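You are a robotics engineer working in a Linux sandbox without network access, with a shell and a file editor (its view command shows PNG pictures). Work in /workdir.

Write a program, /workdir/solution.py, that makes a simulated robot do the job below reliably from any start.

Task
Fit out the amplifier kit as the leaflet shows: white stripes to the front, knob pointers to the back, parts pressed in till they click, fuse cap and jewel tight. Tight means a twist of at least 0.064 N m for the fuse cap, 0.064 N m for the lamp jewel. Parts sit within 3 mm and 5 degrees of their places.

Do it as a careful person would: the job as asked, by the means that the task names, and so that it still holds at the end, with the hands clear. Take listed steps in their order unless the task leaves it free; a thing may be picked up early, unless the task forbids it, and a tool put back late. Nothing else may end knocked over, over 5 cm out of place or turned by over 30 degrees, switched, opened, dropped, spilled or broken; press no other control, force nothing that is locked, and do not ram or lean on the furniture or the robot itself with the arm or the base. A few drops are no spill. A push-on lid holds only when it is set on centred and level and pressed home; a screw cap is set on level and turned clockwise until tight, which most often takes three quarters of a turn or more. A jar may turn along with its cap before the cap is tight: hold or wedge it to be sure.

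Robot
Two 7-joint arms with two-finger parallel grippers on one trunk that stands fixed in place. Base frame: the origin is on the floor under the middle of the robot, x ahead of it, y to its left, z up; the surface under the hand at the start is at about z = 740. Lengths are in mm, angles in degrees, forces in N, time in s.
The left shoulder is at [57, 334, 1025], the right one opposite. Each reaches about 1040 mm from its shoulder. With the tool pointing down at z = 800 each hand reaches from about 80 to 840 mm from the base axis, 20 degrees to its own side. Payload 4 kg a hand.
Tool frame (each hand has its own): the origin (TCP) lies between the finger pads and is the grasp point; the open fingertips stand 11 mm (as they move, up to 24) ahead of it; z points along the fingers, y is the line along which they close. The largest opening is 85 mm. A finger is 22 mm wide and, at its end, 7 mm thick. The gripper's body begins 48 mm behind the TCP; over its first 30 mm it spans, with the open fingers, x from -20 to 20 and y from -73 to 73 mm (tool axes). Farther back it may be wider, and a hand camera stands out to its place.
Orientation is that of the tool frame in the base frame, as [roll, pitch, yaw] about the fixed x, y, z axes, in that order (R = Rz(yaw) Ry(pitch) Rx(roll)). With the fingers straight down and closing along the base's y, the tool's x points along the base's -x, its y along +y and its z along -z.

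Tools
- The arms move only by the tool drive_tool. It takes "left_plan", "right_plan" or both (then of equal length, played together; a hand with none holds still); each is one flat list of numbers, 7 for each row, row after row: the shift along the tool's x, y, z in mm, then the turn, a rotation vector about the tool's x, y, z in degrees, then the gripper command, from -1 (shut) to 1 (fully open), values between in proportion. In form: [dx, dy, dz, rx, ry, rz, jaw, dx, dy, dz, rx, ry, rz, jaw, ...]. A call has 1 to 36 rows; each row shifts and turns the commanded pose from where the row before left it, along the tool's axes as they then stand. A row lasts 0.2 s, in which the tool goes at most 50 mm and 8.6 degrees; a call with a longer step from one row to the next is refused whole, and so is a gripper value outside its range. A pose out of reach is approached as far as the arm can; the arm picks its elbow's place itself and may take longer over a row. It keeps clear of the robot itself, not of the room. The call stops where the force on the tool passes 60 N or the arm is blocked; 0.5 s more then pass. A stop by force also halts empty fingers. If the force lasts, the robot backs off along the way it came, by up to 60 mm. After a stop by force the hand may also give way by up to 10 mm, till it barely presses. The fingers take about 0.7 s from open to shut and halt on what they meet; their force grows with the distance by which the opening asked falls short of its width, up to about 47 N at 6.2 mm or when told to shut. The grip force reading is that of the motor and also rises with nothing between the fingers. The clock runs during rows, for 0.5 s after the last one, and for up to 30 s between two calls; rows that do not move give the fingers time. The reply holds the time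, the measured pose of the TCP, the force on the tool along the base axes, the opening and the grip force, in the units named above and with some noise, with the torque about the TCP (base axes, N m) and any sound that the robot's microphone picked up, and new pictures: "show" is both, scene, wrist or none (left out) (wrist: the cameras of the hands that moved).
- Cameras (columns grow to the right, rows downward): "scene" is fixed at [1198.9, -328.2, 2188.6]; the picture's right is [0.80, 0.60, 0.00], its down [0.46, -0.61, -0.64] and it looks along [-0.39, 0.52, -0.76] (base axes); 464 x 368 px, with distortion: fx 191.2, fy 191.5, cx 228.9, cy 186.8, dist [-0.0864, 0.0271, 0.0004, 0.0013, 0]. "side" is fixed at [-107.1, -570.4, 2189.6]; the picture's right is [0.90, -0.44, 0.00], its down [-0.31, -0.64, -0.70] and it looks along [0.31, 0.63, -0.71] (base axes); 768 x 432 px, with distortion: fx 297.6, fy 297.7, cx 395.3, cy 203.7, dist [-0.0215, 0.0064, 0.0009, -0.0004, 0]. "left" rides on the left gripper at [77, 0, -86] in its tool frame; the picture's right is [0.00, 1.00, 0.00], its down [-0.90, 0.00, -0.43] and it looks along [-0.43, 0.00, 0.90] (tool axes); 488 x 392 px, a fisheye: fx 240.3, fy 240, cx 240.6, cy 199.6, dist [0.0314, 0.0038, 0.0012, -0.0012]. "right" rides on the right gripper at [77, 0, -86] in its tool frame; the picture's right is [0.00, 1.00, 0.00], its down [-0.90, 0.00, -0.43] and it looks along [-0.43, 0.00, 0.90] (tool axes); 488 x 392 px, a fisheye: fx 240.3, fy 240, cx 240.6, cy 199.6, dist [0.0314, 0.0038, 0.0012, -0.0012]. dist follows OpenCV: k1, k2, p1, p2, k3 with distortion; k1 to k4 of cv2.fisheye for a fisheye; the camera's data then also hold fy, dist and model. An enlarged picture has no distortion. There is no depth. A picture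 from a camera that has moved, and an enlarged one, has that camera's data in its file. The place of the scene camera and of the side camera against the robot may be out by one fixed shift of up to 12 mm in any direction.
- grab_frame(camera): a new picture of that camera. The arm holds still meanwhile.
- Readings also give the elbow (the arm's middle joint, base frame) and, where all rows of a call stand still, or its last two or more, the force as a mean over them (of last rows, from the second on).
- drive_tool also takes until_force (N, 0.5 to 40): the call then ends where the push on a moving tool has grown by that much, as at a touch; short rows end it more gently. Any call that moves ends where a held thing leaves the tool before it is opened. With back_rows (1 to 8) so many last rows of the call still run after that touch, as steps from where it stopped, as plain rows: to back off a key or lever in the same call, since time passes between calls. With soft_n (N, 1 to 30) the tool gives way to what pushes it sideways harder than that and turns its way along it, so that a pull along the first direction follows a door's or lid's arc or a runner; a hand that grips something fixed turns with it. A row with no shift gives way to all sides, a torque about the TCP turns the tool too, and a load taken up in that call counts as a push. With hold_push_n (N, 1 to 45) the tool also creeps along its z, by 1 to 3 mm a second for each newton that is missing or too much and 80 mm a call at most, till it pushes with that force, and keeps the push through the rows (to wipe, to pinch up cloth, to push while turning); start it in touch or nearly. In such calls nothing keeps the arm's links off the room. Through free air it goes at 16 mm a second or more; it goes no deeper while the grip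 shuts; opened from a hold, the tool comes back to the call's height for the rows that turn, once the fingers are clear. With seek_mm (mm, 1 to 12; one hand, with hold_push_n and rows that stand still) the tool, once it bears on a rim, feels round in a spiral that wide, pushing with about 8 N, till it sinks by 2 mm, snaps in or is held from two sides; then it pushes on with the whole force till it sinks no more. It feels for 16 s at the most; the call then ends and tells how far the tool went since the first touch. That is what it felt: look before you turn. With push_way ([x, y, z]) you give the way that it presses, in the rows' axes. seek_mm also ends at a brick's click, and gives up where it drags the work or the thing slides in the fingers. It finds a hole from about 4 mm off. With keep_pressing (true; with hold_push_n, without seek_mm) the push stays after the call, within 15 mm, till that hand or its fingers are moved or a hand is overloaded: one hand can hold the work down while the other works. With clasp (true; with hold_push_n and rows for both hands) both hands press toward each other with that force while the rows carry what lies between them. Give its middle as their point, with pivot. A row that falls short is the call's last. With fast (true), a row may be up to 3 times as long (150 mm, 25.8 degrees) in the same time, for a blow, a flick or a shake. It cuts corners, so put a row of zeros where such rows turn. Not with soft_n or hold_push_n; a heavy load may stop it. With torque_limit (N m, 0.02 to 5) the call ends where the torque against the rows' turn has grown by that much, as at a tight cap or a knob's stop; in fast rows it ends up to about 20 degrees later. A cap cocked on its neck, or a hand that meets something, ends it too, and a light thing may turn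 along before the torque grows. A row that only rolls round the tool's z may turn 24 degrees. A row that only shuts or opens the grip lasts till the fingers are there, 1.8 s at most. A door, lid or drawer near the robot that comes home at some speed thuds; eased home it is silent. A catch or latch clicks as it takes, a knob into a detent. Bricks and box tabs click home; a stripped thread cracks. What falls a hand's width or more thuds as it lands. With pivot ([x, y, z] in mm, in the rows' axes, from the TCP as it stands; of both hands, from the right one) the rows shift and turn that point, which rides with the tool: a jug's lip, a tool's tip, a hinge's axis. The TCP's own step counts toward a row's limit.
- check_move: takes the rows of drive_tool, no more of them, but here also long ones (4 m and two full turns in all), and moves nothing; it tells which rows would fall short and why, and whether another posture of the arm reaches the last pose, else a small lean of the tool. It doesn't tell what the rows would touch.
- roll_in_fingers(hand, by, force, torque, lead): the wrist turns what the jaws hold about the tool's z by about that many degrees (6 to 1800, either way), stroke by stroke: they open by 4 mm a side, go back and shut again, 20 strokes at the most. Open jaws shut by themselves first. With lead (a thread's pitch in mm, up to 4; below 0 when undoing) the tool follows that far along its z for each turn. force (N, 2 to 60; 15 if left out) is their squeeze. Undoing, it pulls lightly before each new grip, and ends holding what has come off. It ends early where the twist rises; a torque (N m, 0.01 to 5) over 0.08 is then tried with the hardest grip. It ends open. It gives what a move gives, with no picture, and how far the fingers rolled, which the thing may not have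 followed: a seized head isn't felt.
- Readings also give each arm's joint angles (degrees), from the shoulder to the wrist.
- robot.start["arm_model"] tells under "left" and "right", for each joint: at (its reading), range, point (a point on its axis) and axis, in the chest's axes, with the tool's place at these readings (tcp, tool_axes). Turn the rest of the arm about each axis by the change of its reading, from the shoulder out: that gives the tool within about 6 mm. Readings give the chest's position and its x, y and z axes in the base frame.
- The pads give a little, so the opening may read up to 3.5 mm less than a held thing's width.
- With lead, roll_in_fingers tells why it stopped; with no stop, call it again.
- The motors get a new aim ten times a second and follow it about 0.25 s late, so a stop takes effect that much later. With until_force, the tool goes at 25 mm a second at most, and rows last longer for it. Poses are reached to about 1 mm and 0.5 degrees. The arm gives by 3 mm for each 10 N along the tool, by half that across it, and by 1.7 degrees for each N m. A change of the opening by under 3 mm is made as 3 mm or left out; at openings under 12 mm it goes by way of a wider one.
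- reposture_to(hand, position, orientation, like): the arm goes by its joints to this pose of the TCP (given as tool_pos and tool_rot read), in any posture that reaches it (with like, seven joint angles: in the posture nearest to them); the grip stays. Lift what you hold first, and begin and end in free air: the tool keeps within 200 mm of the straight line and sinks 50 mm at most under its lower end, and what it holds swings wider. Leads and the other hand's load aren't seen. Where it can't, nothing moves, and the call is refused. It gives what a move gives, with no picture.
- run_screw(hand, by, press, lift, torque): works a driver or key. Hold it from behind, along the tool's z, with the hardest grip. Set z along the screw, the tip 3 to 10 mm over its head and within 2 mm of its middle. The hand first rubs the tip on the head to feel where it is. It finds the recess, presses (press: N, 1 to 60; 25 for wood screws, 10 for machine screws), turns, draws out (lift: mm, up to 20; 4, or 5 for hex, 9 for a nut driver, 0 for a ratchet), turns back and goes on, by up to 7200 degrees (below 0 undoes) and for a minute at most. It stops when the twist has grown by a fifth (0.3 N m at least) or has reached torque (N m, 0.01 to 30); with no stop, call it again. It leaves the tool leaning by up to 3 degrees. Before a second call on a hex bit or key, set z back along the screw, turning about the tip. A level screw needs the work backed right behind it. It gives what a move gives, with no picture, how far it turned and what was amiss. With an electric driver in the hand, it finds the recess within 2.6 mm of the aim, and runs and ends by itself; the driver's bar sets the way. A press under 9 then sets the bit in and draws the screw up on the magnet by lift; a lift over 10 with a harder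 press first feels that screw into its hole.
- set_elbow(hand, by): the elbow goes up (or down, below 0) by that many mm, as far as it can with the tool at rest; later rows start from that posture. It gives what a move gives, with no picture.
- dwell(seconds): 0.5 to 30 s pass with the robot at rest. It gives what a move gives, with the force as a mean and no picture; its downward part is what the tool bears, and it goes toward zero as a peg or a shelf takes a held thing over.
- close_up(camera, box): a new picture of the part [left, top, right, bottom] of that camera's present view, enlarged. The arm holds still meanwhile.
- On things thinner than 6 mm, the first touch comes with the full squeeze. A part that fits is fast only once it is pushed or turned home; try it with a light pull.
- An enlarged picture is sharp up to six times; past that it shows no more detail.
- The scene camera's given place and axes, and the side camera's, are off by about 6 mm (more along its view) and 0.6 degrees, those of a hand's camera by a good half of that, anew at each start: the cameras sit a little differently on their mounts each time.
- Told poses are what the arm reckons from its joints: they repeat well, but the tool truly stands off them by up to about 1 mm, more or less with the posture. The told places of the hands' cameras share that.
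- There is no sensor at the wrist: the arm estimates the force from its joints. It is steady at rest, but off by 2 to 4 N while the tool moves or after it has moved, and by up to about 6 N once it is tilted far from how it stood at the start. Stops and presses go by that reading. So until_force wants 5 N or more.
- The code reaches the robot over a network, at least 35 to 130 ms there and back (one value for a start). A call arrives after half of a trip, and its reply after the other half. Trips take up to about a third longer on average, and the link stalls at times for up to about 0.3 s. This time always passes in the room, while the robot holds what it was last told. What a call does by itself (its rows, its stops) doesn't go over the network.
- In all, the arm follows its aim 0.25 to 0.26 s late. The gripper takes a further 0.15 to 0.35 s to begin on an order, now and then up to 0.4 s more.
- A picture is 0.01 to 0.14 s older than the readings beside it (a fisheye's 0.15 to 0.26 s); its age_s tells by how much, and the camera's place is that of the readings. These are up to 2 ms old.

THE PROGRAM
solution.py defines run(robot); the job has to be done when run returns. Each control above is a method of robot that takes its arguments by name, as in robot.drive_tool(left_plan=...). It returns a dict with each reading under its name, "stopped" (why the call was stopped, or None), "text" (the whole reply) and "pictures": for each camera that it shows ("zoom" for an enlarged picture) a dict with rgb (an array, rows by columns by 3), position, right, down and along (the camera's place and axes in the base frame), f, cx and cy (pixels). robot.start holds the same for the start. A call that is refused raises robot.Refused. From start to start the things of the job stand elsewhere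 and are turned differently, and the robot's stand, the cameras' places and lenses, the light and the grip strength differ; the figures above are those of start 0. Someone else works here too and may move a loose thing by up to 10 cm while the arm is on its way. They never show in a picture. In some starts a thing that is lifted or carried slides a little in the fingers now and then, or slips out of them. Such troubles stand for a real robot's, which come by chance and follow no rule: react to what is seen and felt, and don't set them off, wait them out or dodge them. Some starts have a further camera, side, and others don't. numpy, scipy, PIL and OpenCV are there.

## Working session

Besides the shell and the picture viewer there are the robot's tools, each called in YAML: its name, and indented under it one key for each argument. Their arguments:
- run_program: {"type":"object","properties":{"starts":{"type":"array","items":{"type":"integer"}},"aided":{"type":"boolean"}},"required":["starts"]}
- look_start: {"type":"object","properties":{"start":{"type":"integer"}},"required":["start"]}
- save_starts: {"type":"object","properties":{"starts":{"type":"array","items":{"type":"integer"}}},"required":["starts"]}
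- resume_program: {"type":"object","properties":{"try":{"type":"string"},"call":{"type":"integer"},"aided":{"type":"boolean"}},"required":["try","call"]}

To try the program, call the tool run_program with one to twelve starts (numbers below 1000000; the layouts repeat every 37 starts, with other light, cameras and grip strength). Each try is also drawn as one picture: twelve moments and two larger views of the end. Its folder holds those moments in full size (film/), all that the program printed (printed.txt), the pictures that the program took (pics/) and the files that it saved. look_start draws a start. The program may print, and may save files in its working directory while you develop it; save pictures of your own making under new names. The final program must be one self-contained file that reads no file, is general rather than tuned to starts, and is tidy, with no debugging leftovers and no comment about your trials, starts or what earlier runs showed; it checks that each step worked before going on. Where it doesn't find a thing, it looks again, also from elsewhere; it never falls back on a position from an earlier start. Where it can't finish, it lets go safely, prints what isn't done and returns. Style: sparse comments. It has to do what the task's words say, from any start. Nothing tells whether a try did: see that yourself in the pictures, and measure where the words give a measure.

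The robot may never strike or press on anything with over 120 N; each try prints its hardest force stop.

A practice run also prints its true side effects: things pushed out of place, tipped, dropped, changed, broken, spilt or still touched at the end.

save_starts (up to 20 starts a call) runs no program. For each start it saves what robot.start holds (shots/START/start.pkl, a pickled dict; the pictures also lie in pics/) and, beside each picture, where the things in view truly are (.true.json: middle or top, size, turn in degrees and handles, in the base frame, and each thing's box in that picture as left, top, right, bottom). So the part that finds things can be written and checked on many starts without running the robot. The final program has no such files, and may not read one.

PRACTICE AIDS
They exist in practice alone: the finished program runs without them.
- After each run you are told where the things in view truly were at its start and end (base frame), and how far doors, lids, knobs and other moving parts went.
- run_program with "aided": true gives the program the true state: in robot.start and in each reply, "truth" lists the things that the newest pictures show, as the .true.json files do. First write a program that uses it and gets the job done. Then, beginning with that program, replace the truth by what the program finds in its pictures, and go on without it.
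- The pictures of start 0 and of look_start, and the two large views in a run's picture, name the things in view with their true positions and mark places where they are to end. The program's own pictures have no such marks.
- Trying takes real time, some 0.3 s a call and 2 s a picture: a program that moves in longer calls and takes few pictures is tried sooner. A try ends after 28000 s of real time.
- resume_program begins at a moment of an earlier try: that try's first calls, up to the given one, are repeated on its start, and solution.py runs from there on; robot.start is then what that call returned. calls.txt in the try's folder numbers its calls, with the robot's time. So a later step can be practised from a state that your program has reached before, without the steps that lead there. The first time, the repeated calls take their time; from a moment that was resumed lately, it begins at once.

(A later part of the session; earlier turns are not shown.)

```bash
cd /workdir; cat src/c_find.py
```

```text
# ---------------------------------------------------------------- finding things

@dataclass
class Frame:
    """Where the chassis or a board stands; its origin is at height 0."""
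    origin: np.ndarray
    yaw: float

    def at(self, x, y, z):
        return self.origin + rot(UP, self.yaw) @ (x, y, z)

    def covers(self, points, half):
        return (abs((points - self.origin) @ rot(UP, self.yaw))[..., :2] < half).all(-1)


def best_of(name, views, foot, axis, shifts, spread):
    """For each pose, its best score and the foot that gave it."""
    n = 10000 // len(shifts)
    scores = np.concatenate([agreement(name, views, foot[i:i + n], axis[i:i + n], shifts, spread)
                             for i in range(0, len(foot), n)])
    return scores.max(1), foot + shifts[scores.argmax(1)]


def refine(name, views, foot, axis, steps, turn=0., pitch=0., rise=0.):
    """Coarse-to-fine search round a pose; `turn` and `pitch` are degrees, `rise` mm, for each mm of step."""
    half = KINDS[name].length / 2 if name in KINDS else 0
    level = unit(np.cross(axis, UP)) if abs(axis[2]) < 0.9 else heading(0.)
    score = 0
    for step in steps:
        around, five = step * np.arange(-3, 4), step * np.arange(-2, 3)
        turns = grid(five * turn if turn else [0], five * pitch if pitch else [0])
        axes = rot(unit(np.cross(level, axis)), turns[:, 0]) @ rot(level, turns[:, 1]) @ axis
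        feet = foot + half * (axis - axes)
        scores, feet = best_of(name, views, feet, axes, grid(around, around, five * rise if rise else [0]), step)
        k = scores.argmax()
        score, foot, axis = scores[k], feet[k], axes[k]
    return score, foot, axis


def refit(name, views, frame, steps=(4, 2, 1, 0.4)):
    score, origin, axis = refine(name, views, frame.origin, heading(frame.yaw), steps, turn=0.5)
    return score, Frame(origin, bearing(axis))


def find_frames(name, views, width, period):
    """The likeliest places of the chassis or a board, as (score, frame), the best first."""
    poses = grid(np.arange(430, 751, 80), np.arange(-width, width + 1, 80), [0], np.arange(0, period, 5))
    around = np.arange(-36, 40, 8)
    scores, feet = best_of(name, views, poses[:, :3], heading(poses[:, 3]), grid(around, around, [0]), 4.5)
    found = []
    for _ in range(8):
        k = scores.argmax()
        found.append(refit(name, views, Frame(feet[k], poses[k, 3]), (3, 1.5, 0.6)))
        scores[(np.linalg.norm(feet - feet[k], axis=1) < 30) & (abs(wrap(poses[:, 3] - poses[k, 3])) < 90)] = 0
    return sorted(found, key=lambda fit: -fit[0])


def holes_of(block):
    return np.array([block.at(x, y, BLOCK_TOP - SPIGOT) for x, y in PITCH * grid((-1, 0, 1), (-1, 0, 1))])


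def find_boards(views):
    """The tray, known by its rim, and the block, known by the valves in it, with the lower of their scores."""
    def filled(frame):
        scores = [best_of(name, views, holes_of(frame), np.tile(UP, (9, 1)), grid((-2, 0, 2), (-2, 0, 2), [0]), 1)[0]
                  for name in KINDS if KINDS[name].plug]
        return np.sort(np.max(scores, 0))[-5:].mean()
    found = find_frames('block', views, 560, 90)
    score, tray = max((refit('tray', views, frame, (2, 1, 0.5)) for _, frame in found), key=lambda fit: fit[0])
    blocks = [((score + filled(frame)) / 2 * (np.linalg.norm(frame.origin - tray.origin) > 180), frame)
              for score, frame in found]
    other, block = max(blocks, key=lambda fit: fit[0])
    return min(score, other), block, tray


FINE = 0.25


def dots(angles, radius, size, inner, outer):
    g = np.arange(-outer, outer + FINE / 2, FINE)
    x, y = np.meshgrid(g, g)
    distance = np.min([np.hypot(x - a, y - b) for a, b, _ in radius * heading(angles)], 0)
    mask = (np.hypot(x, y) > inner) & (np.hypot(x, y) < outer) & ~((abs(x) < 3) & (y < 0) & (y > -7.5))
    return ramp(distance, size + 0.4, size - 0.4).astype(np.float32), mask.astype(np.float32)


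PIN_HOLES, DIAL = dots(np.arange(22.5, 360, 45), 8.73, 1.7, 6, 11.5), dots(np.arange(-45, 226, 27), 16.4, 1.1, 14, 19)
LANDMARKS = [(x, y, SOCKET_TOP) for x, y in SOCKETS] + [(x, y, DECK) for _, x, y in STEPS[-1]]


def sightings(view, chassis, reach):
    """The sockets and dials that the picture shows within `reach` of their places, as (landmark, point)."""
    found = []
    for landmark in LANDMARKS:
        (template, mask), sign = (PIN_HOLES, -1) if landmark[2] == SOCKET_TOP else (DIAL, 1)
        middle = chassis.at(*landmark)
        if not view.sees(middle + 16 * heading(np.arange(0., 360, 45))).all():
            continue
        patch = view.plan(middle, len(template) // 2 * FINE + reach, FINE, chassis.yaw)[..., 0].astype(np.float32)
        match = np.nan_to_num(sign * cv2.matchTemplate(patch, template, cv2.TM_CCOEFF_NORMED, mask=mask), posinf=0)
        j, i = np.unravel_index(match.argmax(), match.shape)
        if 0.62 < match[j, i] <= 1 and min(i, j) > 0 and max(i, j) < len(match) - 1:
            x, y = ((k + 0.5 * (a - c) / (a - 2 * b + c - 1e-9)) * FINE - reach
                    for k, (a, b, c) in ((i, match[j, i - 1:i + 2]), (j, match[j - 1:j + 2, i])))
            found.append((landmark, chassis.at(landmark[0] + x, landmark[1] + y, landmark[2])))
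    return found


def adjust(views, chassis, reach, cameras=()):
    """Fits the chassis, and those cameras and their arms, to the landmarks; also tells how many were seen."""
    seen = [(view, [(mark, view.project(point)) for mark, point in sightings(view, chassis, reach)]) for view in views]
    seen = [(view, *map(np.array, zip(*marks))) for view, marks in seen if marks]
    count = sum(len(marks) for _, marks, _ in seen)
    if count < 3:
        return chassis, count

    def misses(x):
        for camera, values in zip(cameras, x[3:].reshape(-1, 8)):
            camera.fix, camera.offset = values[:6].copy(), np.r_[values[6:], 0]
        for view in views:
            view.correct()
        out = [x[3:] * np.tile([0.05, 0.05, 0.05, 0.4, 0.4, 0.4, 0.15, 0.15], len(cameras))]
        for view, marks, pixels in seen:
            points = np.r_[x[:2], 0] + marks @ rot(UP, x[2]).T
            size = np.linalg.norm(points - view.eye, axis=1, keepdims=True) / view.f
            out.append(((view.project(points) - pixels) * size).ravel())
        return np.concatenate(out)
    x = np.concatenate([chassis.origin[:2], [chassis.yaw], *(np.r_[c.fix, c.offset[:2]] for c in cameras)])
    x = least_squares(misses, x, loss='soft_l1', f_scale=reach / 10).x
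    misses(x)
    return Frame(np.r_[x[:2], 0], x[2]), count


@dataclass(eq=False)
class Part:
    name: str
    foot: np.ndarray            # middle of its lower end
    axis: np.ndarray
    mark: np.ndarray = None     # the way its stripe faces; for a knob, away from its pointer
    home: tuple = None          # the place on the chassis at which it sits
    fast: bool = False          # pressed or screwed home
    score: float = 0.           # how well pictures bore its pose out; 0 while that is in doubt
    failures: tuple = ()        # tool poses at which a grip on it did not work

    @property
    def kind(self):
        return KINDS[self.name]

    @property
    def upright(self):
        return self.axis[2] > 0.9

    @property
    def lying(self):
        return abs(self.axis[2]) < 0.9

    @property
    def middle(self):
        return self.foot + self.axis * self.kind.length / 2

    @property
    def top(self):
        return self.foot + self.axis * self.kind.length

    @property
    def frame(self):
        """Its axes: toward its mark if that is known, else upward or ahead; sideways; along it."""
        x = self.mark if self.mark is not None else UP if self.lying else heading(0.)
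        y = unit(np.cross(self.axis, x))
        return np.stack([np.cross(y, self.axis), y, self.axis], 1)

    def moved(self, p, R):
        return replace(self, foot=p + R @ self.foot, axis=R @ self.axis, mark=R @ self.frame[:, 0])

    def obstacles(self):
        if not self.upright and not self.lying:
            return reversed_part(self).obstacles()
        if self.upright:
            steps = [(self.kind.walls[-1][3], self.kind.length)]
            steps += [(r0, z1 if r1 == r0 else (z0 + z1) / 2) for z0, r0, z1, r1, _ in self.kind.walls
                      if r0 > steps[0][0] + 0.5]
            return [(*(self.foot + z * self.axis)[:2], 0, 0, 0, r, self.foot[2] + z) for r, z in steps]
        top = self.middle[2] + abs(self.axis[2]) * self.kind.length / 2 + self.kind.radius
        return [(*self.middle[:2], bearing(self.axis), self.kind.length / 2, self.kind.radius, 0, top)]

    def overlaps(self, other):
        if self.upright and other.home and COVERS.get(self.name) == other.name:
            return False
        a, b = (p.foot + np.outer(np.linspace(0.2, 0.8, 5) * p.kind.length, p.axis) for p in (self, other))
        return np.linalg.norm(a[:, None] - b, axis=-1).min() < 0.8 * (self.kind.radius + other.kind.radius)


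def laid(name, point, yaw):
    """The part lying on a level surface, with its middle over the point."""
    height, slope = KINDS[name].rest
    axis = unit(heading(yaw) + slope * UP)
    return Part(name, point + height * UP - axis * KINDS[name].length / 2, axis)


def score_of(part, views):
    return agreement(part.name, views, part.foot[None], part.axis[None], np.zeros((1, 3)), 0.5)[0, 0]


def fitted(part, views, steps, free=False):
    """The part where the pictures show it, scored; if `free`, its height and slope are sought too."""
    turn = 2.5 * part.lying
    _, foot, axis = refine(part.name, views, part.foot, part.axis, steps, turn, turn * free, free)
    part = replace(part, foot=foot, axis=axis)
    return replace(part, score=score_of(part, views))


def reversed_part(part):
    return replace(part, foot=part.top, axis=-part.axis)


def looks_like_top(part, view):
    """Above 0 if the part's upper end looks like a top: the shield's is a light plate with a hole, the cap's plain."""
    circle, logs = heading(np.arange(0., 360, 10)), view.logs(12)
    shifts = grid([0], np.arange(-2, 2.1, 0.5), np.arange(-4, 4.1, 0.25))
    inner, outer, plate = (view.sample(part.top + (shifts[:, None] + radius * circle) @ part.frame.T, logs)
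                           for radius in (7, 9, 12.5))
    ring = np.percentile(np.linalg.norm(outer - inner, axis=-1), 25, axis=1).max()
    if part.name == 'cap':
        return 0.22 - ring
    return max(ring - 0.15, 0) + np.median(plate.mean(-1)) - np.median(logs.mean(-1)) + 0.4


def centroid(values, weights, cut):
    weights = np.maximum(weights - cut * weights.max(-1, keepdims=True), 0) + 1e-9
    return weights @ values / weights.sum(-1)


def centred(part, view):
    """The plug, shifted across the line of sight till the edges of its base lie evenly on either side."""
    low, radius, high = part.kind.walls[0][:3]
    side, across = unit(np.cross(part.axis, view.eye - part.foot)), np.arange(-radius - 5, radius + 5.05, 0.1)
    strip = part.foot + np.arange(low - 20, high - 2, 0.5)[:, None, None] * part.axis + across[:, None] * side
    edges = np.linalg.norm(np.gradient(view.sample(strip, view.logs(12)), axis=1), axis=-1)
    edges = (edges * ramp(abs(across), radius - 12, radius - 10)).astype(np.float32)
    match = cv2.matchTemplate(np.pad(edges, ((0, 0), (60, 60))), edges[:, ::-1].copy(), cv2.TM_CCORR)[0]
    return replace(part, foot=part.foot + side * centroid(np.linspace(-3, 3, 121), match - match.min(), 0.7))


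def read_mark(part, view):
    """The contrast of the part's stripe or pointer in the picture, and the way that its mark then faces."""
    part, angles = centred(part, view) if part.kind.plug else part, np.arange(0., 360, 0.5)
    out, round_it = heading(angles) @ part.frame.T, heading(angles + 90) @ part.frame.T
    blue = cv2.GaussianBlur(np.log(view.rgb[..., 2] + np.float32(12)), (0, 0), 0.7)
    if part.kind.plug:
        low, radius, high = part.kind.walls[0][:3]
        line = part.foot + np.linspace(low + 2, high - 2, 9)[:, None, None] * part.axis + (radius + 0.4) * out
        shown, half = out @ unit(np.cross(part.axis, np.cross(view.eye - part.foot, part.axis))) > 0.4, 1.5
    else:
        line = part.top - np.linspace(4, 9, 9)[:, None, None] * out
        shown, half, blue = True, 1., -blue
    left, *middle, right = (view.sample(line + k * half * round_it, blue) for k in (-2.2, -0.5, 0, 0.5, 2.2))
    contrast = np.median(np.mean(middle, 0) - np.maximum(left, right), 0) * shown * view.sees(line[4], 3)
    k = contrast.argmax()
    mark = unit(centroid(out, contrast * (abs(wrap(angles - angles[k])) < 15), 0.4))
    if part.name == 'knob':
        radii, across = np.arange(1.5, 8.1, 0.25), np.arange(-5, 5.05, 0.1)
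        bar = np.interp(abs(across[30:-30]), (0, 0.8, 1.4, 2), (1, 1, -1.3, -1.3)).astype(np.float32)
        for _ in range(2):
            side = np.cross(part.axis, mark)
            strip = view.sample(part.top - radii[:, None, None] * mark + across[:, None] * side, blue)
            middles = centroid(across[20:-20], cv2.matchTemplate(strip, bar[None] - bar.mean(), cv2.TM_CCORR), 0.5)
            mark = unit(mark - theilslopes(middles, radii)[0] * side)
    return contrast[k], mark


def marks_seen(part, views):
    """Plain readings of the part's mark, as (degrees by which a stripe was seen from aside, mark), the best first."""
    readings = [(view, *read_mark(part, view)) for view in views]
    return sorted(((abs(wrap(bearing(mark) - bearing(view.eye - part.foot))) if part.kind.plug else -contrast, mark)
                   for view, contrast, mark in readings if contrast > 0.28), key=lambda reading: reading[0])


def clear_mark(part, views, within):
    return next((mark for aside, mark in marks_seen(part, views) if aside < within), None)


class Bench:
    """What is known of the things on the table."""

    def __init__(self):
        self.chassis = self.block = self.tray = self.stand = None
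        self.back = 740.
        self.parts = []

    def at(self, place):
        return next((part for part in self.parts if part.home == place), None)

    def target(self, place):
        name, x, y = place
        return Part(name, self.chassis.at(x, y, KINDS[name].seat), UP, heading(self.chassis.yaw - 90), place, score=1)

    def follow(self, name, frame, least):
        """Takes the chassis or a board, with what is on it, to be at the frame if that is `least` or more away."""
        was = getattr(self, name)
        turn = wrap(frame.yaw - was.yaw) if name == 'chassis' else (frame.yaw - was.yaw + 45) % 90 - 45
        R = rot(UP, turn)
        shift = frame.origin - R @ was.origin
        if np.linalg.norm(frame.origin - was.origin) + abs(turn) * 2 < least:
            return False
        for part in self.parts:
            if was.covers(part.middle, HALVES[name]):
                part.foot, part.axis = shift + R @ part.foot, R @ part.axis
                part.mark = None if part.mark is None else R @ part.mark
        if name == 'tray':
            self.stand = Frame(shift + R @ self.stand.origin, self.stand.yaw + turn)
        setattr(self, name, Frame(frame.origin, was.yaw + turn))
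        return True

    def level(self, points):
        return np.select([getattr(self, name).covers(points, half) for name, half in HALVES.items()],
                         [DECK, BLOCK_TOP, TRAY_FLOOR], TABLE)

    def depth(self, goal):
        """How far a part sinks from the rim of that place."""
        if goal.home:
            return goal.kind.rim - goal.kind.seat
        in_hole = self.stand.covers(goal.foot, 12) or goal.foot[2] < self.level(goal.foot) - 6
        return SPIGOT * (goal.upright and in_hole)

    def obstacles(self, but=None):
        """Rows of (x, y, yaw, half length, half width, corner radius, top); the leaflet slopes up behind the kit."""
        rows = [(self.back + 500 + 20 * k, 0, 0, 500, 2000, 0, TABLE + 35 * (k + 1)) for k in range(9)]
        if self.tray is None:
            return rows + [(0, 0, 0, 2000, 2000, 0, 870)]
        rows.append((0, 0, 0, 2000, 2000, 0, TABLE))
        boxes = [(self.chassis, 0, 0, 200, 100, 0, DECK), (self.block, 0, 0, BOARD, BOARD, 0, BLOCK_TOP),
                 (self.tray, 0, 0, BOARD, BOARD, 0, TRAY_FLOOR)]
        for s in (-1, 1):
            boxes += [(self.chassis, s * 160, 70, 36, 27, 0, 858), (self.chassis, s * 162, -70, 0, 0, 8, 812),
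                      (self.tray, s * (BOARD - RIM / 2), 0, RIM / 2, BOARD, 0, TRAY_RIM),
                      (self.tray, 0, s * (BOARD - RIM / 2), BOARD, RIM / 2, 0, TRAY_RIM)]
        boxes += [(self.chassis, x, y, 0, 0, 16 if z > DECK else 3, SOCKET_TOP) for x, y, z in LANDMARKS]
        if self.stand is not None:
            boxes.append((self.stand, 0, 0, 12, 12, 0, STAND_TOP))
        rows += [(*frame.at(x, y, 0)[:2], frame.yaw, *size) for frame, x, y, *size in boxes]
        return rows + [row for part in self.parts if part is not but for row in part.obstacles()]

    def mark_back(self):
        """Notes how far back the kit reaches."""
        corners = [getattr(self, name).at(*corner, 0)[0]
                   for name, half in HALVES.items() for corner in half * grid((-1, 1), (-1, 1))]
        ends = [max(part.foot[0], 2 * part.middle[0] - part.foot[0]) + part.kind.radius for part in self.parts]
        self.back = max(self.back, max(corners) + 25, *np.add(ends, 5))

    def guesses(self, name, views, middle, half, lying, count):
        """The best matches for a part that stands or lies within `half` of the middle, on whatever is there."""
        kind = KINDS[name]
        tiles = middle * (1, 1, 0) + grid(*(np.arange(-h, h + 1, 32) for h in np.broadcast_to(half, 2)), [0])
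        tiles = tiles[tiles[:, 0] < self.back + 48]
        levels = self.level(tiles[:, None] + grid((-15, 15), (-15, 15), [0]))
        spots = np.unique((tiles[:, None] + levels[..., None] * UP).reshape(-1, 3), axis=0)
        if not len(spots):
            return []
        axes = heading(np.arange(0., 360, 15)) if lying else UP[None]
        axis, foot = np.tile(axes, (len(spots), 1)), np.repeat(spots, len(axes), 0)
        level = foot[:, 2].copy()
        if lying:
            foot = foot + UP * kind.radius - axis * kind.length / 2
        elif kind.plug:
            foot[level == BLOCK_TOP] -= SPIGOT * UP
        step = 4 if lying and name != 'fuse' else 2
        around = np.arange(step / 2 - 16, 16, step)
        scores, feet = best_of(name, views, foot, axis, grid(around, around, [0]), 0.55 * step)
        middles = feet + axis * kind.length / 2
        scores[self.level(middles) != level] = 0
        found = []
        while len(found) < count and scores.max() > 0.15:
            k = scores.argmax()
            score, foot, way = refine(name, views, feet[k], axis[k], (1.5, 0.6), turn=3 * lying, pitch=1.5 * lying)
            found.append(Part(name, foot, way, score=score))
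            scores[(np.linalg.norm(middles - middles[k], axis=1) < 20) & (axis @ axis[k] > -0.5)] = 0
        return found

    def settled(self, guess, views):
        """The pose and score of a guessed part, from close pictures of it."""
        name, steps = guess.name, (3, 1.5, 0.6, 0.3)
        starts = [guess if guess.upright else reversed_part(guess)]
        if starts[0].foot[2] > self.level(guess.middle) + 4 and not guess.home:
            starts.append(Part(name, np.r_[guess.middle[:2], self.level(guess.middle)], UP))
        if guess.lying:
            starts = [laid(name, np.r_[part.middle[:2], self.level(part.middle)], bearing(part.axis) + turn)
                      for part in [guess] + self.guesses(name, views, guess.middle, 16, True, 1) for turn in (0, 180)]
        fits = [(fitted(start, views, steps), 0) for start in starts]
        for start in starts:    # it may rest on something
            fit = fitted(start, views, steps, True)
            if max(fit.foot[2] - start.foot[2], fit.top[2] - start.top[2]) > 4:
                fits.append((fit, 0.15))
        part = max(fits, key=lambda fit: fit[0].score - fit[1])[0]
        if part.lying:    # a long straight edge fits as well further along
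            part.score -= 0.5 * max(score_of(replace(part, foot=part.foot + k * part.kind.length * part.axis), views)
                                    for k in (-0.7, 0.7))
        return replace(part, mark=None, failures=guess.failures)

    def in_holes(self, name, views):
        places = holes_of(self.block) if KINDS[name].plug else [self.stand.at(0, 0, TRAY_FLOOR)] * (name == 'fuse')
        fits = [refine(name, views, place, UP, (0.6, 0.3)) for place in places]
        return [Part(name, foot, UP, score=score) for score, foot, _ in fits]

    def find_stand(self, views):
        """The fuse's little block stands in a corner of the tray."""
        fits = [refit('stand', views, Frame(self.tray.at(x, y, 0), self.tray.yaw), (1.5, 0.5))
                for x, y in PITCH * grid((-1, 1), (-1, 1))]
        self.stand = max(fits, key=lambda fit: fit[0])[1]

    def missing(self):
        return [name for name, kind in KINDS.items() if sum(p.name == name for p in self.parts) < kind.count]

    def admit(self, guesses, least):
        for part in sorted(guesses, key=lambda p: -p.score):
            if part.score >= least and part.name in self.missing() and not any(map(part.overlaps, self.parts)):
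                part.home = next((place for place in PLACES if place[0] == part.name and part.upright
                                  and np.linalg.norm(part.foot - self.target(place).foot) < 6), None)
                part.fast = part.fast and bool(part.home)
                self.parts.append(part)

    def candidates(self, names, views, middle, half, count):
        found = [part for name in names for part in self.in_holes(name, views)]
        found += [part for name in names for lying in (False, True)
                  for part in self.guesses(name, views, middle, half, lying, count)]
        return sorted(found, key=lambda part: -part.score)
```

```bash
cd /workdir; cat src/d_arm.py src/e_plan.py
```

```text
# ---------------------------------------------------------------- the arms

SHOULDER, UPPER_ARM, FOREARM, WRIST, REACH = np.array([60., 332., 1025.]), 420.8, 314.4, 309.5, 728.
JOINT_LIMITS = np.array([175, 126, 175, 145, 175, 117, 175])
SLIDE = 18.    # room left under a held part, which may slide in the fingers
CAMERA, ACROSS, DOWN = np.array([77., 0., -86.]), np.array([0., 1., 0.]), np.diag([1., -1., -1.])


def attitude(yaw, lean):
    """The tool pointing down with its camera toward `yaw`, then leant by a level rotation vector."""
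    return Rotation.from_rotvec(lean, degrees=True).as_matrix() @ rot(UP, yaw) @ DOWN


def yaw_and_lean(R):
    lean = unit(np.cross(-UP, R[:, 2])) * np.degrees(np.arccos(np.clip(-R[2, 2], -1, 1)))
    return bearing(rot(lean, -1) @ R[:, 0]), lean


def joints(side, p, R, swivel=30.):
    """Joint angles for tool poses, and how far the wrist is from the shoulder."""
    mirror = np.array([1., side, 1.])
    R = R * mirror[:, None] * mirror
    to_wrist = p * mirror - WRIST * R[:, :, 2] - SHOULDER
    far = np.linalg.norm(to_wrist, axis=1)
    u, length = unit(to_wrist), np.clip(far, 120, 734)[:, None]
    v = unit(UP - u * u[:, 2:])
    k = (UPPER_ARM ** 2 - FOREARM ** 2 + length ** 2) / (2 * length)
    elbow = k * u + np.sqrt(UPPER_ARM ** 2 - k ** 2) * (heading(swivel)[0] * v + heading(swivel)[1] * np.cross(v, u))
    q, frame = [], np.eye(3)
    for link in (unit(elbow), unit(length * u - elbow), R[:, :, 2]):
        local = (link[:, None] @ frame)[:, 0]
        q += [bearing(local), np.degrees(np.arccos(np.clip(local[:, 2], -1, 1)))]
        frame = frame @ rot(UP, q[-2]) @ rot(ACROSS, q[-1])
    return np.stack([-q[0], *q[1:], bearing((-R[:, None, :, 0] @ frame)[:, 0])], 1), far


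def penalty(x, least, enough):
    return np.where(x < least, np.inf, ramp(x, enough, least) ** 2)


def strain(side, p, R):
    """The cost of holding tool poses: infinite out of reach, small well within it."""
    q, far = joints(side, p, R)
    room = (JOINT_LIMITS - abs(q)).min(1)
    return (8 * penalty(REACH - far, 0, 30) + 15 * penalty(room, 6, 25) + 15 * penalty(far, 300, 400)
            + 15 * penalty(q[:, 5], 12, 30))


def within_reach(side, p, R):
    """The poses, drawn level toward the shoulder where they are too far from it."""
    to_wrist = p - WRIST * R[:, :, 2] - SHOULDER * (1, side, 1)
    spare = np.sqrt(np.maximum(REACH ** 2 - to_wrist[:, 2] ** 2, 1)) - np.hypot(*to_wrist.T[:2])
    return p + np.minimum(spare, 0)[:, None] * unit(to_wrist * (1, 1, 0))


def fingertip(width):
    return np.interp(width, (0, 20, 40, 60, 85), (24, 24.2, 22.9, 19, 11))


def hand_shape(width, play=0.):
    """The gripper, opened by `play` beyond that width, as balls (x, y, z, radius) in the tool frame."""
    h, tip = (width + play) / 2, fingertip(width)
    finger = np.vstack([
        grid(np.linspace(-11, 11, 5), (h, h + 7), [tip], [0]), grid((-11, 11), (h, h + 7), tip - np.r_[6, 13, 24], [0]),
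        grid((-7, 0, 7), [h + 13], tip - np.r_[7, 20, 33], [0]), grid((-7, 7), (h + 10, h + 23), [tip - 46], [7.5]),
        grid((-12, 12), [h / 2 + 6], [-42], [7]), grid((-7, 7), [h / 2 + 40], [-45], [8]),
        grid((-13, 13), (10, 22), [-55], [7]), grid((-8, 8), (12, 34, 56), [-68], [13]),
        [(-40, 9, -92, 14), (58, 25, -150, 28)]])
    body = np.vstack([grid([0], [0], np.arange(-125, -350, -45), [48]), [(86, 0, -98, 21), (55, 0, -105, 20)]])
    return np.vstack([finger, finger * (1, -1, 1, 1), body])


def distances(balls, p, R, obstacles, margin):
    """For each obstacle near the balls at those poses: their distances beside it and above it, and their radii."""
    x, y, z = (p[:, :, None] + R @ balls[:, :3].T).astype(np.float32).transpose(1, 0, 2)
    size = balls[:, 3].astype(np.float32)
    low, bounds = (z - size).min(0), np.array([(x - size).min(), (y - size).min(), (x + size).max(), (y + size).max()])
    for cx, cy, yaw, hx, hy, radius, top in np.asarray(obstacles, np.float32):
        near, reach = low < top + margin, np.hypot(hx, hy) + radius + margin
        if near.any() and bounds[0] - reach < cx < bounds[2] + reach and bounds[1] - reach < cy < bounds[3] + reach:
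            c, s, _ = heading(yaw)
            u, v = x[:, near] - cx, y[:, near] - cy
            beside = np.hypot(np.maximum(abs(c * u + s * v) - hx, 0), np.maximum(abs(c * v - s * u) - hy, 0)) - radius
            yield np.maximum(beside, 0), z[:, near] - top, size[near]


def crowding(balls, p, R, obstacles, least=1., enough=9.):
    """The cost of coming straight down to the poses: infinite where something is in the way."""
    cost = np.zeros(len(p))
    for beside, above, size in distances(balls, p, R, obstacles, enough):
        cost += penalty((np.hypot(beside, np.maximum(above, 0)) - size).min(1), least, enough) ** 2
    return 30 * cost


def headroom(balls, p, R, obstacles, margin):
    """How far the poses have to rise to pass over everything."""
    return max([0.] + [np.where(beside - size < margin, margin + size - above, 0).max()
                       for beside, above, size in distances(balls, p, R, obstacles, margin)])


def has_sunk(before, gap, depth):
    """Whether a part's heights over its seat show that it has gone from the rim to the bottom."""
    return 0.6 * depth < before - gap < depth + 2


class Trouble(Exception):
    """A step did not go as planned."""


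class Hand:
    def __init__(self, job, index):
        self.job, self.robot, self.index = job, job.robot, index
        self.name, self.side = (('left', 1), ('right', -1))[index]
        self.lens, self.camera = self.robot.start['pictures'][self.name], Camera()
        self.opening = float(self.reading('grip_width'))
        self.held = None            # the part between the fingers, in the tool frame
        self.pulling = False        # it is drawing that part off its seat
        self.drift = np.zeros(3)    # how far from its aim it felt the sockets with the shields
        self.misses = []            # (point, how far from it this hand's camera saw the landmark there)

    def reading(self, key):
        return np.array(self.job.reply[f'{self.name}_{key}'], float)

    @property
    def p(self):
        return self.reading('tool_pos') + self.camera.offset

    @property
    def R(self):
        return Rotation.from_euler('xyz', self.reading('tool_rot'), degrees=True).as_matrix()

    @property
    def width(self):
        return float(self.reading('grip_width'))

    @property
    def shape(self):
        balls = hand_shape(max(self.width, self.opening))
        if self.held:
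            radius, length = self.held.kind.radius, self.held.kind.length
            centres = self.held.foot + np.linspace(0.6 * radius, length - 0.6 * radius, 8)[:, None] * self.held.axis
            centres = np.vstack([centres, centres[::7] + (0, 0, SLIDE)])
            balls = np.vstack([balls, np.c_[centres, np.full(10, radius)]])
        return balls

    @property
    def carried(self):
        return self.held.moved(self.p, self.R)

    def distance(self, part):
        gaps = distances(self.shape, self.p[None], self.R[None], part.obstacles(), 1000)
        return min((np.hypot(beside, np.maximum(above, 0)) - size).min() for beside, above, size in gaps)

    def closed_on(self, part):
        return 2 * min(wall[1] for wall in part.kind.walls) - 3.5 < self.width < 2 * part.kind.radius + 2.5

    def pose_for(self, goal):
        """The tool pose that brings the held part there."""
        R = goal.frame @ self.held.frame.T
        return goal.foot - R @ self.held.foot, R

    def rows(self, poses, stride=45., swing=8., start=None):
        """Rows that lead from the start, or the present pose, through the poses."""
        (p, R), rows = start or (self.p, self.R), []
        for p1, R1 in poses:
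            turn = Rotation.from_matrix(R.T @ R1).as_rotvec(degrees=True)
            roll = np.linalg.norm(np.r_[p1 - p, turn[:2]]) < 1e-6
            n = int(max(np.linalg.norm(p1 - p) / stride, np.linalg.norm(turn) / (23 if roll else swing))) + 1
            rows += [np.r_[(p1 - p) / n @ R @ rot(turn, i / n), turn / n] for i in range(n)]
            p, R = p1, R1
        return rows

    def plan(self, rows):
        jaw = np.clip(self.opening / 42.5 - 1, -1, 1)
        return {f'{self.name}_plan': [round(float(x), 5) for row in rows for x in (*row, jaw)]}

    def drive(self, rows, still=0, **options):
        """Plays the rows; tells why they were cut short, if they were."""
        rows = list(rows) + [np.zeros(6)] * still
        for i in range(0, len(rows), 36):
            self.job.note(self.robot.drive_tool(**self.plan(rows[i:i + 36]), **options))
            if self.job.reply['stopped']:
                break
        return self.job.reply['stopped']

    def move(self, p, R=None, stride=45., still=2, **options):
        return self.drive(self.rows([(p, self.R if R is None else R)], stride), still, **options)

    def is_at(self, p, R, within):
        return np.linalg.norm(self.p - p) < within and np.linalg.norm(self.R - R) < 0.018 * within

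    def settle(self, p, R, stride=45.):
        for _ in range(2):
            if self.move(p, R, stride):
                raise Trouble(f"the {self.name} hand was stopped: {self.job.reply['stopped']}")
            if self.is_at(p, R, 1.2):
                return
        if not self.is_at(p, R, 3):
            raise Trouble(f'the {self.name} hand falls short of its pose')

    def grip(self, opening):
        self.opening = opening
        self.drive([], 2)

    def push(self, force, **options):
        """Presses straight down with that force; the push stays till a lighter one eases it."""
        return self.drive([], 8, hold_push_n=force, push_way=(-UP @ self.R).tolist(), **options)

    def seek(self, spiral):
        """Feels round under a light push till the held part sinks."""
        self.push(10, seek_mm=spiral)
        self.push(4)

    def is_hemmed_in(self):
        """Whether the held part, lifted a little, is stopped on every side."""
        ends, ring = [], 3.5 * heading(np.array([0., 180, 90, 270]))
        for step in np.diff([0 * UP, 4 * UP, *(ring + 4 * UP), 4 * UP, 0 * UP], axis=0):
            self.drive([np.r_[step @ self.R, 0, 0, 0]], 3)
            ends.append(self.p)
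        self.job.log('  hemmed', np.ptp(ends, axis=0))
        return np.ptp(ends, axis=0)[:2].max() < 4

    def touch_down(self, p, R, stride):
        return self.move(p, R, stride, 0, until_force=8)

    def peck(self, p, R, depth):
        """Sets the held shield down lightly, each time where its socket most likely is; tells whether it sank."""
        shifts = grid(*[np.arange(-4, 4.1, 0.25)] * 2, [0])
        odds, before = np.exp(-(shifts ** 2).sum(1) / 4), np.inf
        for _ in range(20):
            gap = self.p[2] - p[2]
            if gap < depth - 2 or has_sunk(before, gap, depth):
                self.drift += 0.7 * (self.p - p) * (1, 1, 0)
                return True
            far, on_valve = np.linalg.norm((p + shifts - self.p)[:, :2], axis=1), gap > 1.8 * depth
            odds *= 0.02 + (ramp(far, 1.2, 2.6) if on_valve else ramp(far, 0, 1.1) * ramp(far, 3.2, 1.8))
            aim, before = p + shifts[odds.argmax()], gap
            self.drive(self.rows([(self.p + 23 * UP, self.R), (aim + (gap + 23) * UP, R)], 6), 1)
            self.touch_down(aim - 10 * UP, R, 2.5)
        return False

    def lift_off(self, height):
        """Raises the held part gently; tells whether it came."""
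        start = self.p
        if self.move(start + height * UP, None, 2.5, 0, until_force=9) and self.p[2] < start[2] + 2.5:
            self.push(4)
            return False
        self.move(start + height * UP)
        return True

    def rise(self, obstacles):
        """Draws slowly straight up till the hand and its load are clear of everything."""
        for _ in range(3):
            p, R = self.p[None], self.R[None]
            lift = headroom(self.shape, p, R, obstacles, 16)
            line = within_reach(self.side, np.linspace(p[0], p[0] + lift * UP, int(lift / 15) + 2), R)
            if lift > 4:
                self.pass_through([(point, R[0]) for point in line[1:]])

    def route(self, p, R, obstacles, margin):
        """The better of the two ways round to a pose, as level waypoints above everything."""
        (yaw0, lean0), (yaw1, lean1), routes = yaw_and_lean(self.R), yaw_and_lean(R), []
        short = wrap(yaw1 - yaw0)
        for turn in (short, short - np.copysign(360, short)):
            n = int(max(np.linalg.norm(p - self.p) / 44, np.hypot(turn, np.linalg.norm(lean1 - lean0)) / 7.8)) + 2
            t = np.linspace(0, 1, n)[:, None]
            ps, Rs = self.p + t * (p - self.p), attitude(yaw0 + t[:, 0] * turn, lean0 + t * (lean1 - lean0))
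            ps[:, 2] = max(p[2], self.p[2])
            for _ in range(2):
                ps[:, 2] += headroom(self.shape, within_reach(self.side, ps, Rs), Rs, obstacles, margin)
            ps = within_reach(self.side, ps, Rs)
            q, _ = joints(self.side, ps, Rs)
            routes.append((1e3 * (abs(np.diff(q[:, 6])).max() > 180) + n + ps[0, 2] / 20, ps, Rs))
        return min(routes, key=lambda route: route[0])[1:]

    def travel(self, p, R, obstacles):
        """Up, across and straight down to the pose."""
        self.rise(obstacles)
        ps, Rs = self.route(p, R, obstacles, 22)
        up, down = (np.linspace(a, (*a[:2], ps[0, 2]), int((ps[0, 2] - a[2]) / 45) + 2) for a in (self.p, p))
        up, down = ([(a, b) for a in within_reach(self.side, line, b[None])[1:]]
                    for line, b in ((up, self.R), (down[::-1], R)))
        poses = up + list(zip(ps, Rs)) + down[:-1] + [(p, R)]
        poses.insert(len(up) + len(ps), (ps[-1], R))
        if not self.can_follow(poses):
            self.pass_through(up)
            ps, _ = self.route(p, R, obstacles, 75)
            self.pass_through([(ps[0], self.R)])
            self.reposture(ps[-1], R)
            poses = [(ps[-1], R)] + down[:-1] + [(p, R)]
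        self.pass_through(poses)
        if not self.is_at(p, R, 2):
            self.settle(p, R)

    def can_follow(self, poses):
        rows = self.rows(poses[::-len(poses) // 30][::-1], 4000, 180)
        return 'fall short' not in self.robot.check_move(**self.plan(rows))['text']

    def pass_through(self, poses, still=2, start=None):
        if self.drive(self.rows(poses, 49, 8.5, start), still):
            raise Trouble(f"the {self.name} hand was stopped: {self.job.reply['stopped']}")

    def reposture(self, p, R):
        like = joints(self.side, p[None], R[None])[0][0]
        try:
            self.job.note(self.robot.reposture_to(
                hand=self.name, position=(p - self.camera.offset).tolist(), like=like.tolist(),
                orientation=Rotation.from_matrix(R).as_euler('xyz', degrees=True).tolist()))
        except self.robot.Refused as refusal:
            raise Trouble(f'the {self.name} arm cannot get there: {refusal}')

    def pixel(self, points):
        """Where points of the tool frame lie in the hand camera's fisheye picture."""
        c = (points - CAMERA) @ np.array([[0, 1, 0], [-0.903, 0, -0.429], [-0.429, 0, 0.903]]).T
        angle = np.arctan2(np.hypot(c[..., 0], c[..., 1]), c[..., 2])[..., None]
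        radius = self.lens['f'] * angle * (1 + self.lens['dist'][0] * angle ** 2)
        return (self.lens['cx'], self.lens['cy']) + radius * unit(c[..., :2])

    def shoot(self, box):
        rows, columns = self.lens['rgb'].shape[:2]
        box = np.clip(box, 0, (columns - 1, rows - 1) * 2).astype(int).tolist()
        return View(self.robot.close_up(camera=self.name, box=box)['pictures']['zoom'], self.camera)

    def look(self, point, size):
        """An enlarged picture of the space `size` mm across round the point."""
        local = (point - self.p) @ self.R
        half = np.clip(self.lens['f'] * np.arctan(size / 2 / np.linalg.norm(local - CAMERA)), 40, 160)
        middle = np.clip(self.pixel(local), half, np.array(self.lens['rgb'].shape[1::-1]) - 1 - half)
        return self.shoot(np.r_[middle - half, middle + half])

    def look_wide(self):
        """An enlarged picture of all that the fingers leave free."""
        u, v = self.pixel(np.array([0, 0, fingertip(self.width) + 12]))
        return self.shoot((u - v / 2 - 10, 0, u + v / 2 + 10, v + 20))


# ---------------------------------------------------------------- choosing grips

SPINS = np.arange(0., 360, 5)
SPIN_SUMS = np.add.outer(np.arange(len(SPINS)), np.arange(len(SPINS))) % len(SPINS)
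PLAY, PALM, REGRIP = 8., 56., 14.


def holds_for(kind, upright):
    """Rows of (tilt against the part's axis, reach of the fingertips past it, height on the part, cost)."""
    tilts, heights, depths = range(-40, 41, 4), kind.grips[:1], (20, 9)
    if not upright:
        tilts = [s * t for s in (-1, 1) for t in range(30, 121, 6)]
        heights = kind.grips + (kind.grips[0] + 5,) * kind.short
        depths = kind.radius * np.array((0.6, 0.45, 0.3) + (0.1,) * kind.short)
    rows = set()
    for tilt, height in product(tilts, heights):
        c, s, _ = heading(abs(tilt))
        lowest = kind.lowest if upright or not kind.plug else SPIGOT + 2
        room = min((height - lowest - 11 * s) / max(c, 0.01), PALM - (kind.length - height) * c - kind.radius * s)
        for depth in {min(depth, room) for depth in depths}:
            if depth >= min(2.5 if upright else 4, *depths):
                cost = 0.3 * abs(tilt) * upright + abs(height - kind.grips[0]) / 6 + 9 * np.exp(-depth / 6)
                rows.add((tilt, depth, height, cost + 25 * (depth < 0.2 * kind.radius and not upright)))
                if upright and kind.short and s > 0.2:    # the same with the part 5 mm off the middle of the pads
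                    rows.add((tilt, depth + 5 * c / s, height + 5 / s, cost + 3))
    return np.array(sorted(rows))


def makeshift_holds(kind, depths):
    """The same anywhere along a lying part, only to get it elsewhere; the depths are shares of its radius."""
    rows = grid([s * t for s in (-1, 1) for t in range(30, 151, 12)], kind.radius * np.array(depths),
                np.linspace(kind.walls[0][0], kind.walls[-1][2], 7))
    tilt, depth, height = rows.T
    c, s, _ = heading(abs(tilt)).T
    fits = depth + np.maximum((kind.length - height) * c, -height * c) + kind.radius * s <= PALM
    return np.c_[rows, 30 * (height / kind.length - 0.5) ** 2 + 9 * np.exp(-depth / 6)][fits]


def tool_poses(part, holds, spins):
    """The tool's poses on the part, by hold and spin about the part's axis."""
    depth, height = holds.T[1:3, :, None, None]
    R = part.frame @ rot(UP, spins) @ DOWN @ rot(ACROSS, -holds[:, 0])[:, None]
    return part.foot + height * part.axis + (depth - fingertip(part.kind.width)) * R[..., 2], R


def grip_costs(part, holds, obstacles):
    """The cost of having a hand on the part, by hand, hold and spin."""
    p, R = tool_poses(part, holds, SPINS)
    costs, chosen = np.full((2, *p.shape[:2]), np.inf, np.float32), R[..., 2, 2] < -0.1
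    p, R = p[chosen], R[chosen]
    above = p + (60 if part.kind.short and part.upright else 90) * UP
    reach = np.array([strain(side, p, R) + 0.3 * strain(side, above, R) for side in (1, -1)]) + 60 * (R[:, 2, 2] > -0.3)
    able = np.isfinite(reach).any(0)
    if able.any():
        reach[:, able] += crowding(hand_shape(part.kind.width, PLAY), p[able], R[able], obstacles)
    for failed_p, failed_R in part.failures:
        reach += 40 * ramp(np.linalg.norm(p - failed_p, axis=1) + 40 * np.linalg.norm(R - failed_R, axis=(1, 2)), 20, 4)
    costs[:, chosen] = reach
    return costs


@dataclass
class Leg:
    """One carry: which hand holds which part how, and the pose that it is brought to."""
    cost: float
    part: Part = None
    goal: Part = None
    hand: int = 0
    hold: np.ndarray = None
    spin: float = 0.
    dragged: bool = False


class Carries:
    """The ways of taking hold of a part where it is."""

    def __init__(self, part, obstacles, makeshift=None):
        holds = makeshift_holds(part.kind, makeshift) if makeshift else holds_for(part.kind, part.upright)
        costs = grip_costs(part, holds, obstacles) + holds[:, 3:].astype(np.float32)
        best = np.argsort(costs.min((0, 2)))[:80]
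        self.part, self.obstacles, self.holds, self.costs = part, obstacles, holds[best], costs[:, best]

    def totals(self, goal):
        """The costs of carries to the goal, by hand, hold, turn of the part about its axis, and spin."""
        end = grip_costs(goal, self.holds, self.obstacles)
        if goal.home:    # from the front, the camera sees stripe and dials
            end += ramp(abs(wrap(SPINS)), 15, 45) * (5 if goal.kind.plug else 1.5)
        return self.costs[:, :, None] + end[:, :, SPIN_SUMS]

    def leg(self, goal, extra):
        """The cheapest carry to the goal, with an extra cost for each turn."""
        totals = self.totals(goal) + np.reshape(extra, (-1, 1)).astype(np.float32)
        hand, hold, turn, spin = np.unravel_index(totals.argmin(), totals.shape)
        goal = replace(goal, mark=rot(goal.axis, SPINS[turn]) @ goal.frame[:, 0])
        return Leg(totals[hand, hold, turn, spin], self.part, goal, int(hand), self.holds[hold], SPINS[spin])


def cheapest(legs):
    return min([Leg(np.inf), *legs], key=lambda leg: leg.cost)


def free_spots(bench, part, near, count):
    """Clear places on the mat in front of the kit, the nearest first."""
    spots = grid(np.arange(320, 601, 40), np.arange(-540, 541, 45), [TABLE + 3])
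    spots = spots[np.isfinite(crowding(np.array([[0, 0, 76, 75.]]), spots, np.eye(3),
                                       [row[:6] + (900,) for row in bench.obstacles(part) if row[6] > TABLE]))]
    picked = []
    for spot in sorted(spots - 3 * UP, key=lambda spot: np.linalg.norm(spot - near)):
        if len(picked) < count and all(np.linalg.norm(spot - other) > 110 for other in picked):
            picked.append(spot)
    return picked


def stops_for(bench, part, near):
    """Places where the part can stand for a while."""
    if part.kind.plug:
        stops = [Part(part.name, hole, UP) for hole in holes_of(bench.block)]
        return [stop for stop in stops if not any(stop.overlaps(other) for other in bench.parts if other is not part)]
    if part.name == 'fuse':
        return [Part('fuse', bench.stand.at(0, 0, TRAY_FLOOR), UP)]
    return [Part(part.name, spot, UP) for spot in free_spots(bench, part, near, 5)]


def plan_leg(bench, part, target):
    """The next carry on the part's cheapest way home: straight there, or by way of stops for a new grip."""
    carries, legs, stops = Carries(part, bench.obstacles(part)), [], []
    if part.upright or part.name == 'fuse':
        legs.append(carries.leg(target, np.where(part.kind.keyed * SPINS > 0, np.inf, 0)))
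        if legs[0].cost < REGRIP + 8:
            return legs[0]
    for stop in stops_for(bench, part, (part.foot + target.foot) / 2):
        onward = Carries(stop, carries.obstacles).totals(target).min((0, 1, 3))
        onward = np.roll(onward[::-1], 1) if part.kind.keyed and part.upright else onward.min()
        stops.append((stop, REGRIP + np.minimum(onward, 150)))
    legs += [carries.leg(*stop) for stop in stops]
    if not part.upright and cheapest(legs).cost > 4 * REGRIP:
        carries = Carries(part, carries.obstacles, (0.6, 0.3)) if part.lying else carries
        for spot, yaw in product(free_spots(bench, part, np.r_[430, 0.7 * part.foot[1], TABLE], 1), range(0, 360, 45)):
            rest = Carries(laid(part.name, spot, yaw), carries.obstacles)
            legs.append(carries.leg(rest.part, 2.5 * REGRIP + cheapest(rest.leg(*stop) for stop in stops).cost))
    if part.lying and carries.costs.min() > 3 * REGRIP and not in_the_open(bench, part):
        legs += plan_drags(bench, part)
    return cheapest(legs)


def in_the_open(bench, part):
    return any(np.linalg.norm((spot - part.middle)[:2]) < 25 for spot in free_spots(bench, part, part.middle, 1))


def plan_drags(bench, part):
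    """Short shifts of a lying part, by a shallow grip, to where a firm one has room."""
    obstacles, legs = bench.obstacles(part), []
    shallow, firm = Carries(part, obstacles, (0.15, -0.1, -0.3)), makeshift_holds(part.kind, [0.45])
    body = np.c_[np.outer(np.linspace(0.1, 0.9, 6) * part.kind.length, part.axis), np.full(6, 0.85 * part.kind.radius)]
    walls = [row for row in obstacles if row[6] > bench.level(part.middle)]
    for way in heading(bearing(part.axis) + np.arange(0., 360, 30)):
        path = [replace(part, foot=part.foot + way * far) for far in (12, 24, 36)]
        if np.isfinite(crowding(body, np.array([step.foot for step in path]), np.eye(3), walls)).all():
            totals = shallow.costs + np.max([grip_costs(step, shallow.holds, obstacles) for step in path], 0) / 2
            hand, hold, spin = np.unravel_index(totals.argmin(), totals.shape)
            onward = (grip_costs(path[-1], firm, obstacles) + firm[:, 3:]).min()
            legs.append(Leg(4 * REGRIP + totals.min() / 2 + min(onward, 100), part, path[-1], int(hand),
                            shallow.holds[hold], SPINS[spin], True))
    return legs


def plan_room(bench, part):
    """A carry that takes the nearest loose neighbour out of the part's way."""
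    def apart(other):
        return np.linalg.norm((other.middle - part.middle)[:2])
    for other in sorted(bench.parts, key=apart):
        if other is not part and other.upright and not other.home and apart(other) < 110:
            carries = Carries(other, bench.obstacles(other))
            leg = cheapest(carries.leg(stop, 0) for stop in stops_for(bench, other, other.foot) if apart(stop) > 110)
            if leg.part:
                return leg
    return Leg(np.inf)


def plan_strokes(bench, part, ranges, facing=False):
    """The hand, hold, first spin and range of spins that turn the part in its place most easily."""
    holds = holds_for(part.kind, True)
    costs = grip_costs(part, holds, bench.obstacles(part)) + holds[:, 3:] + facing * ramp(abs(wrap(SPINS)), 15, 60) * 8
    best = (np.inf,)
    for steps in np.array(ranges) // 5:
        worst = costs[:, :, SPIN_SUMS[:steps + 1]].max(2) + 200 / steps
        hand, hold, spin = np.unravel_index(worst.argmin(), worst.shape)
        best = min(best, (worst[hand, hold, spin], int(hand), hold, SPINS[spin] + SPINS[steps], SPINS[steps]))
    if not np.isfinite(best[0]):
        raise Trouble(f'no hand can turn the {part.name}')
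    return best[1], holds[best[2]], best[3], best[4]
```

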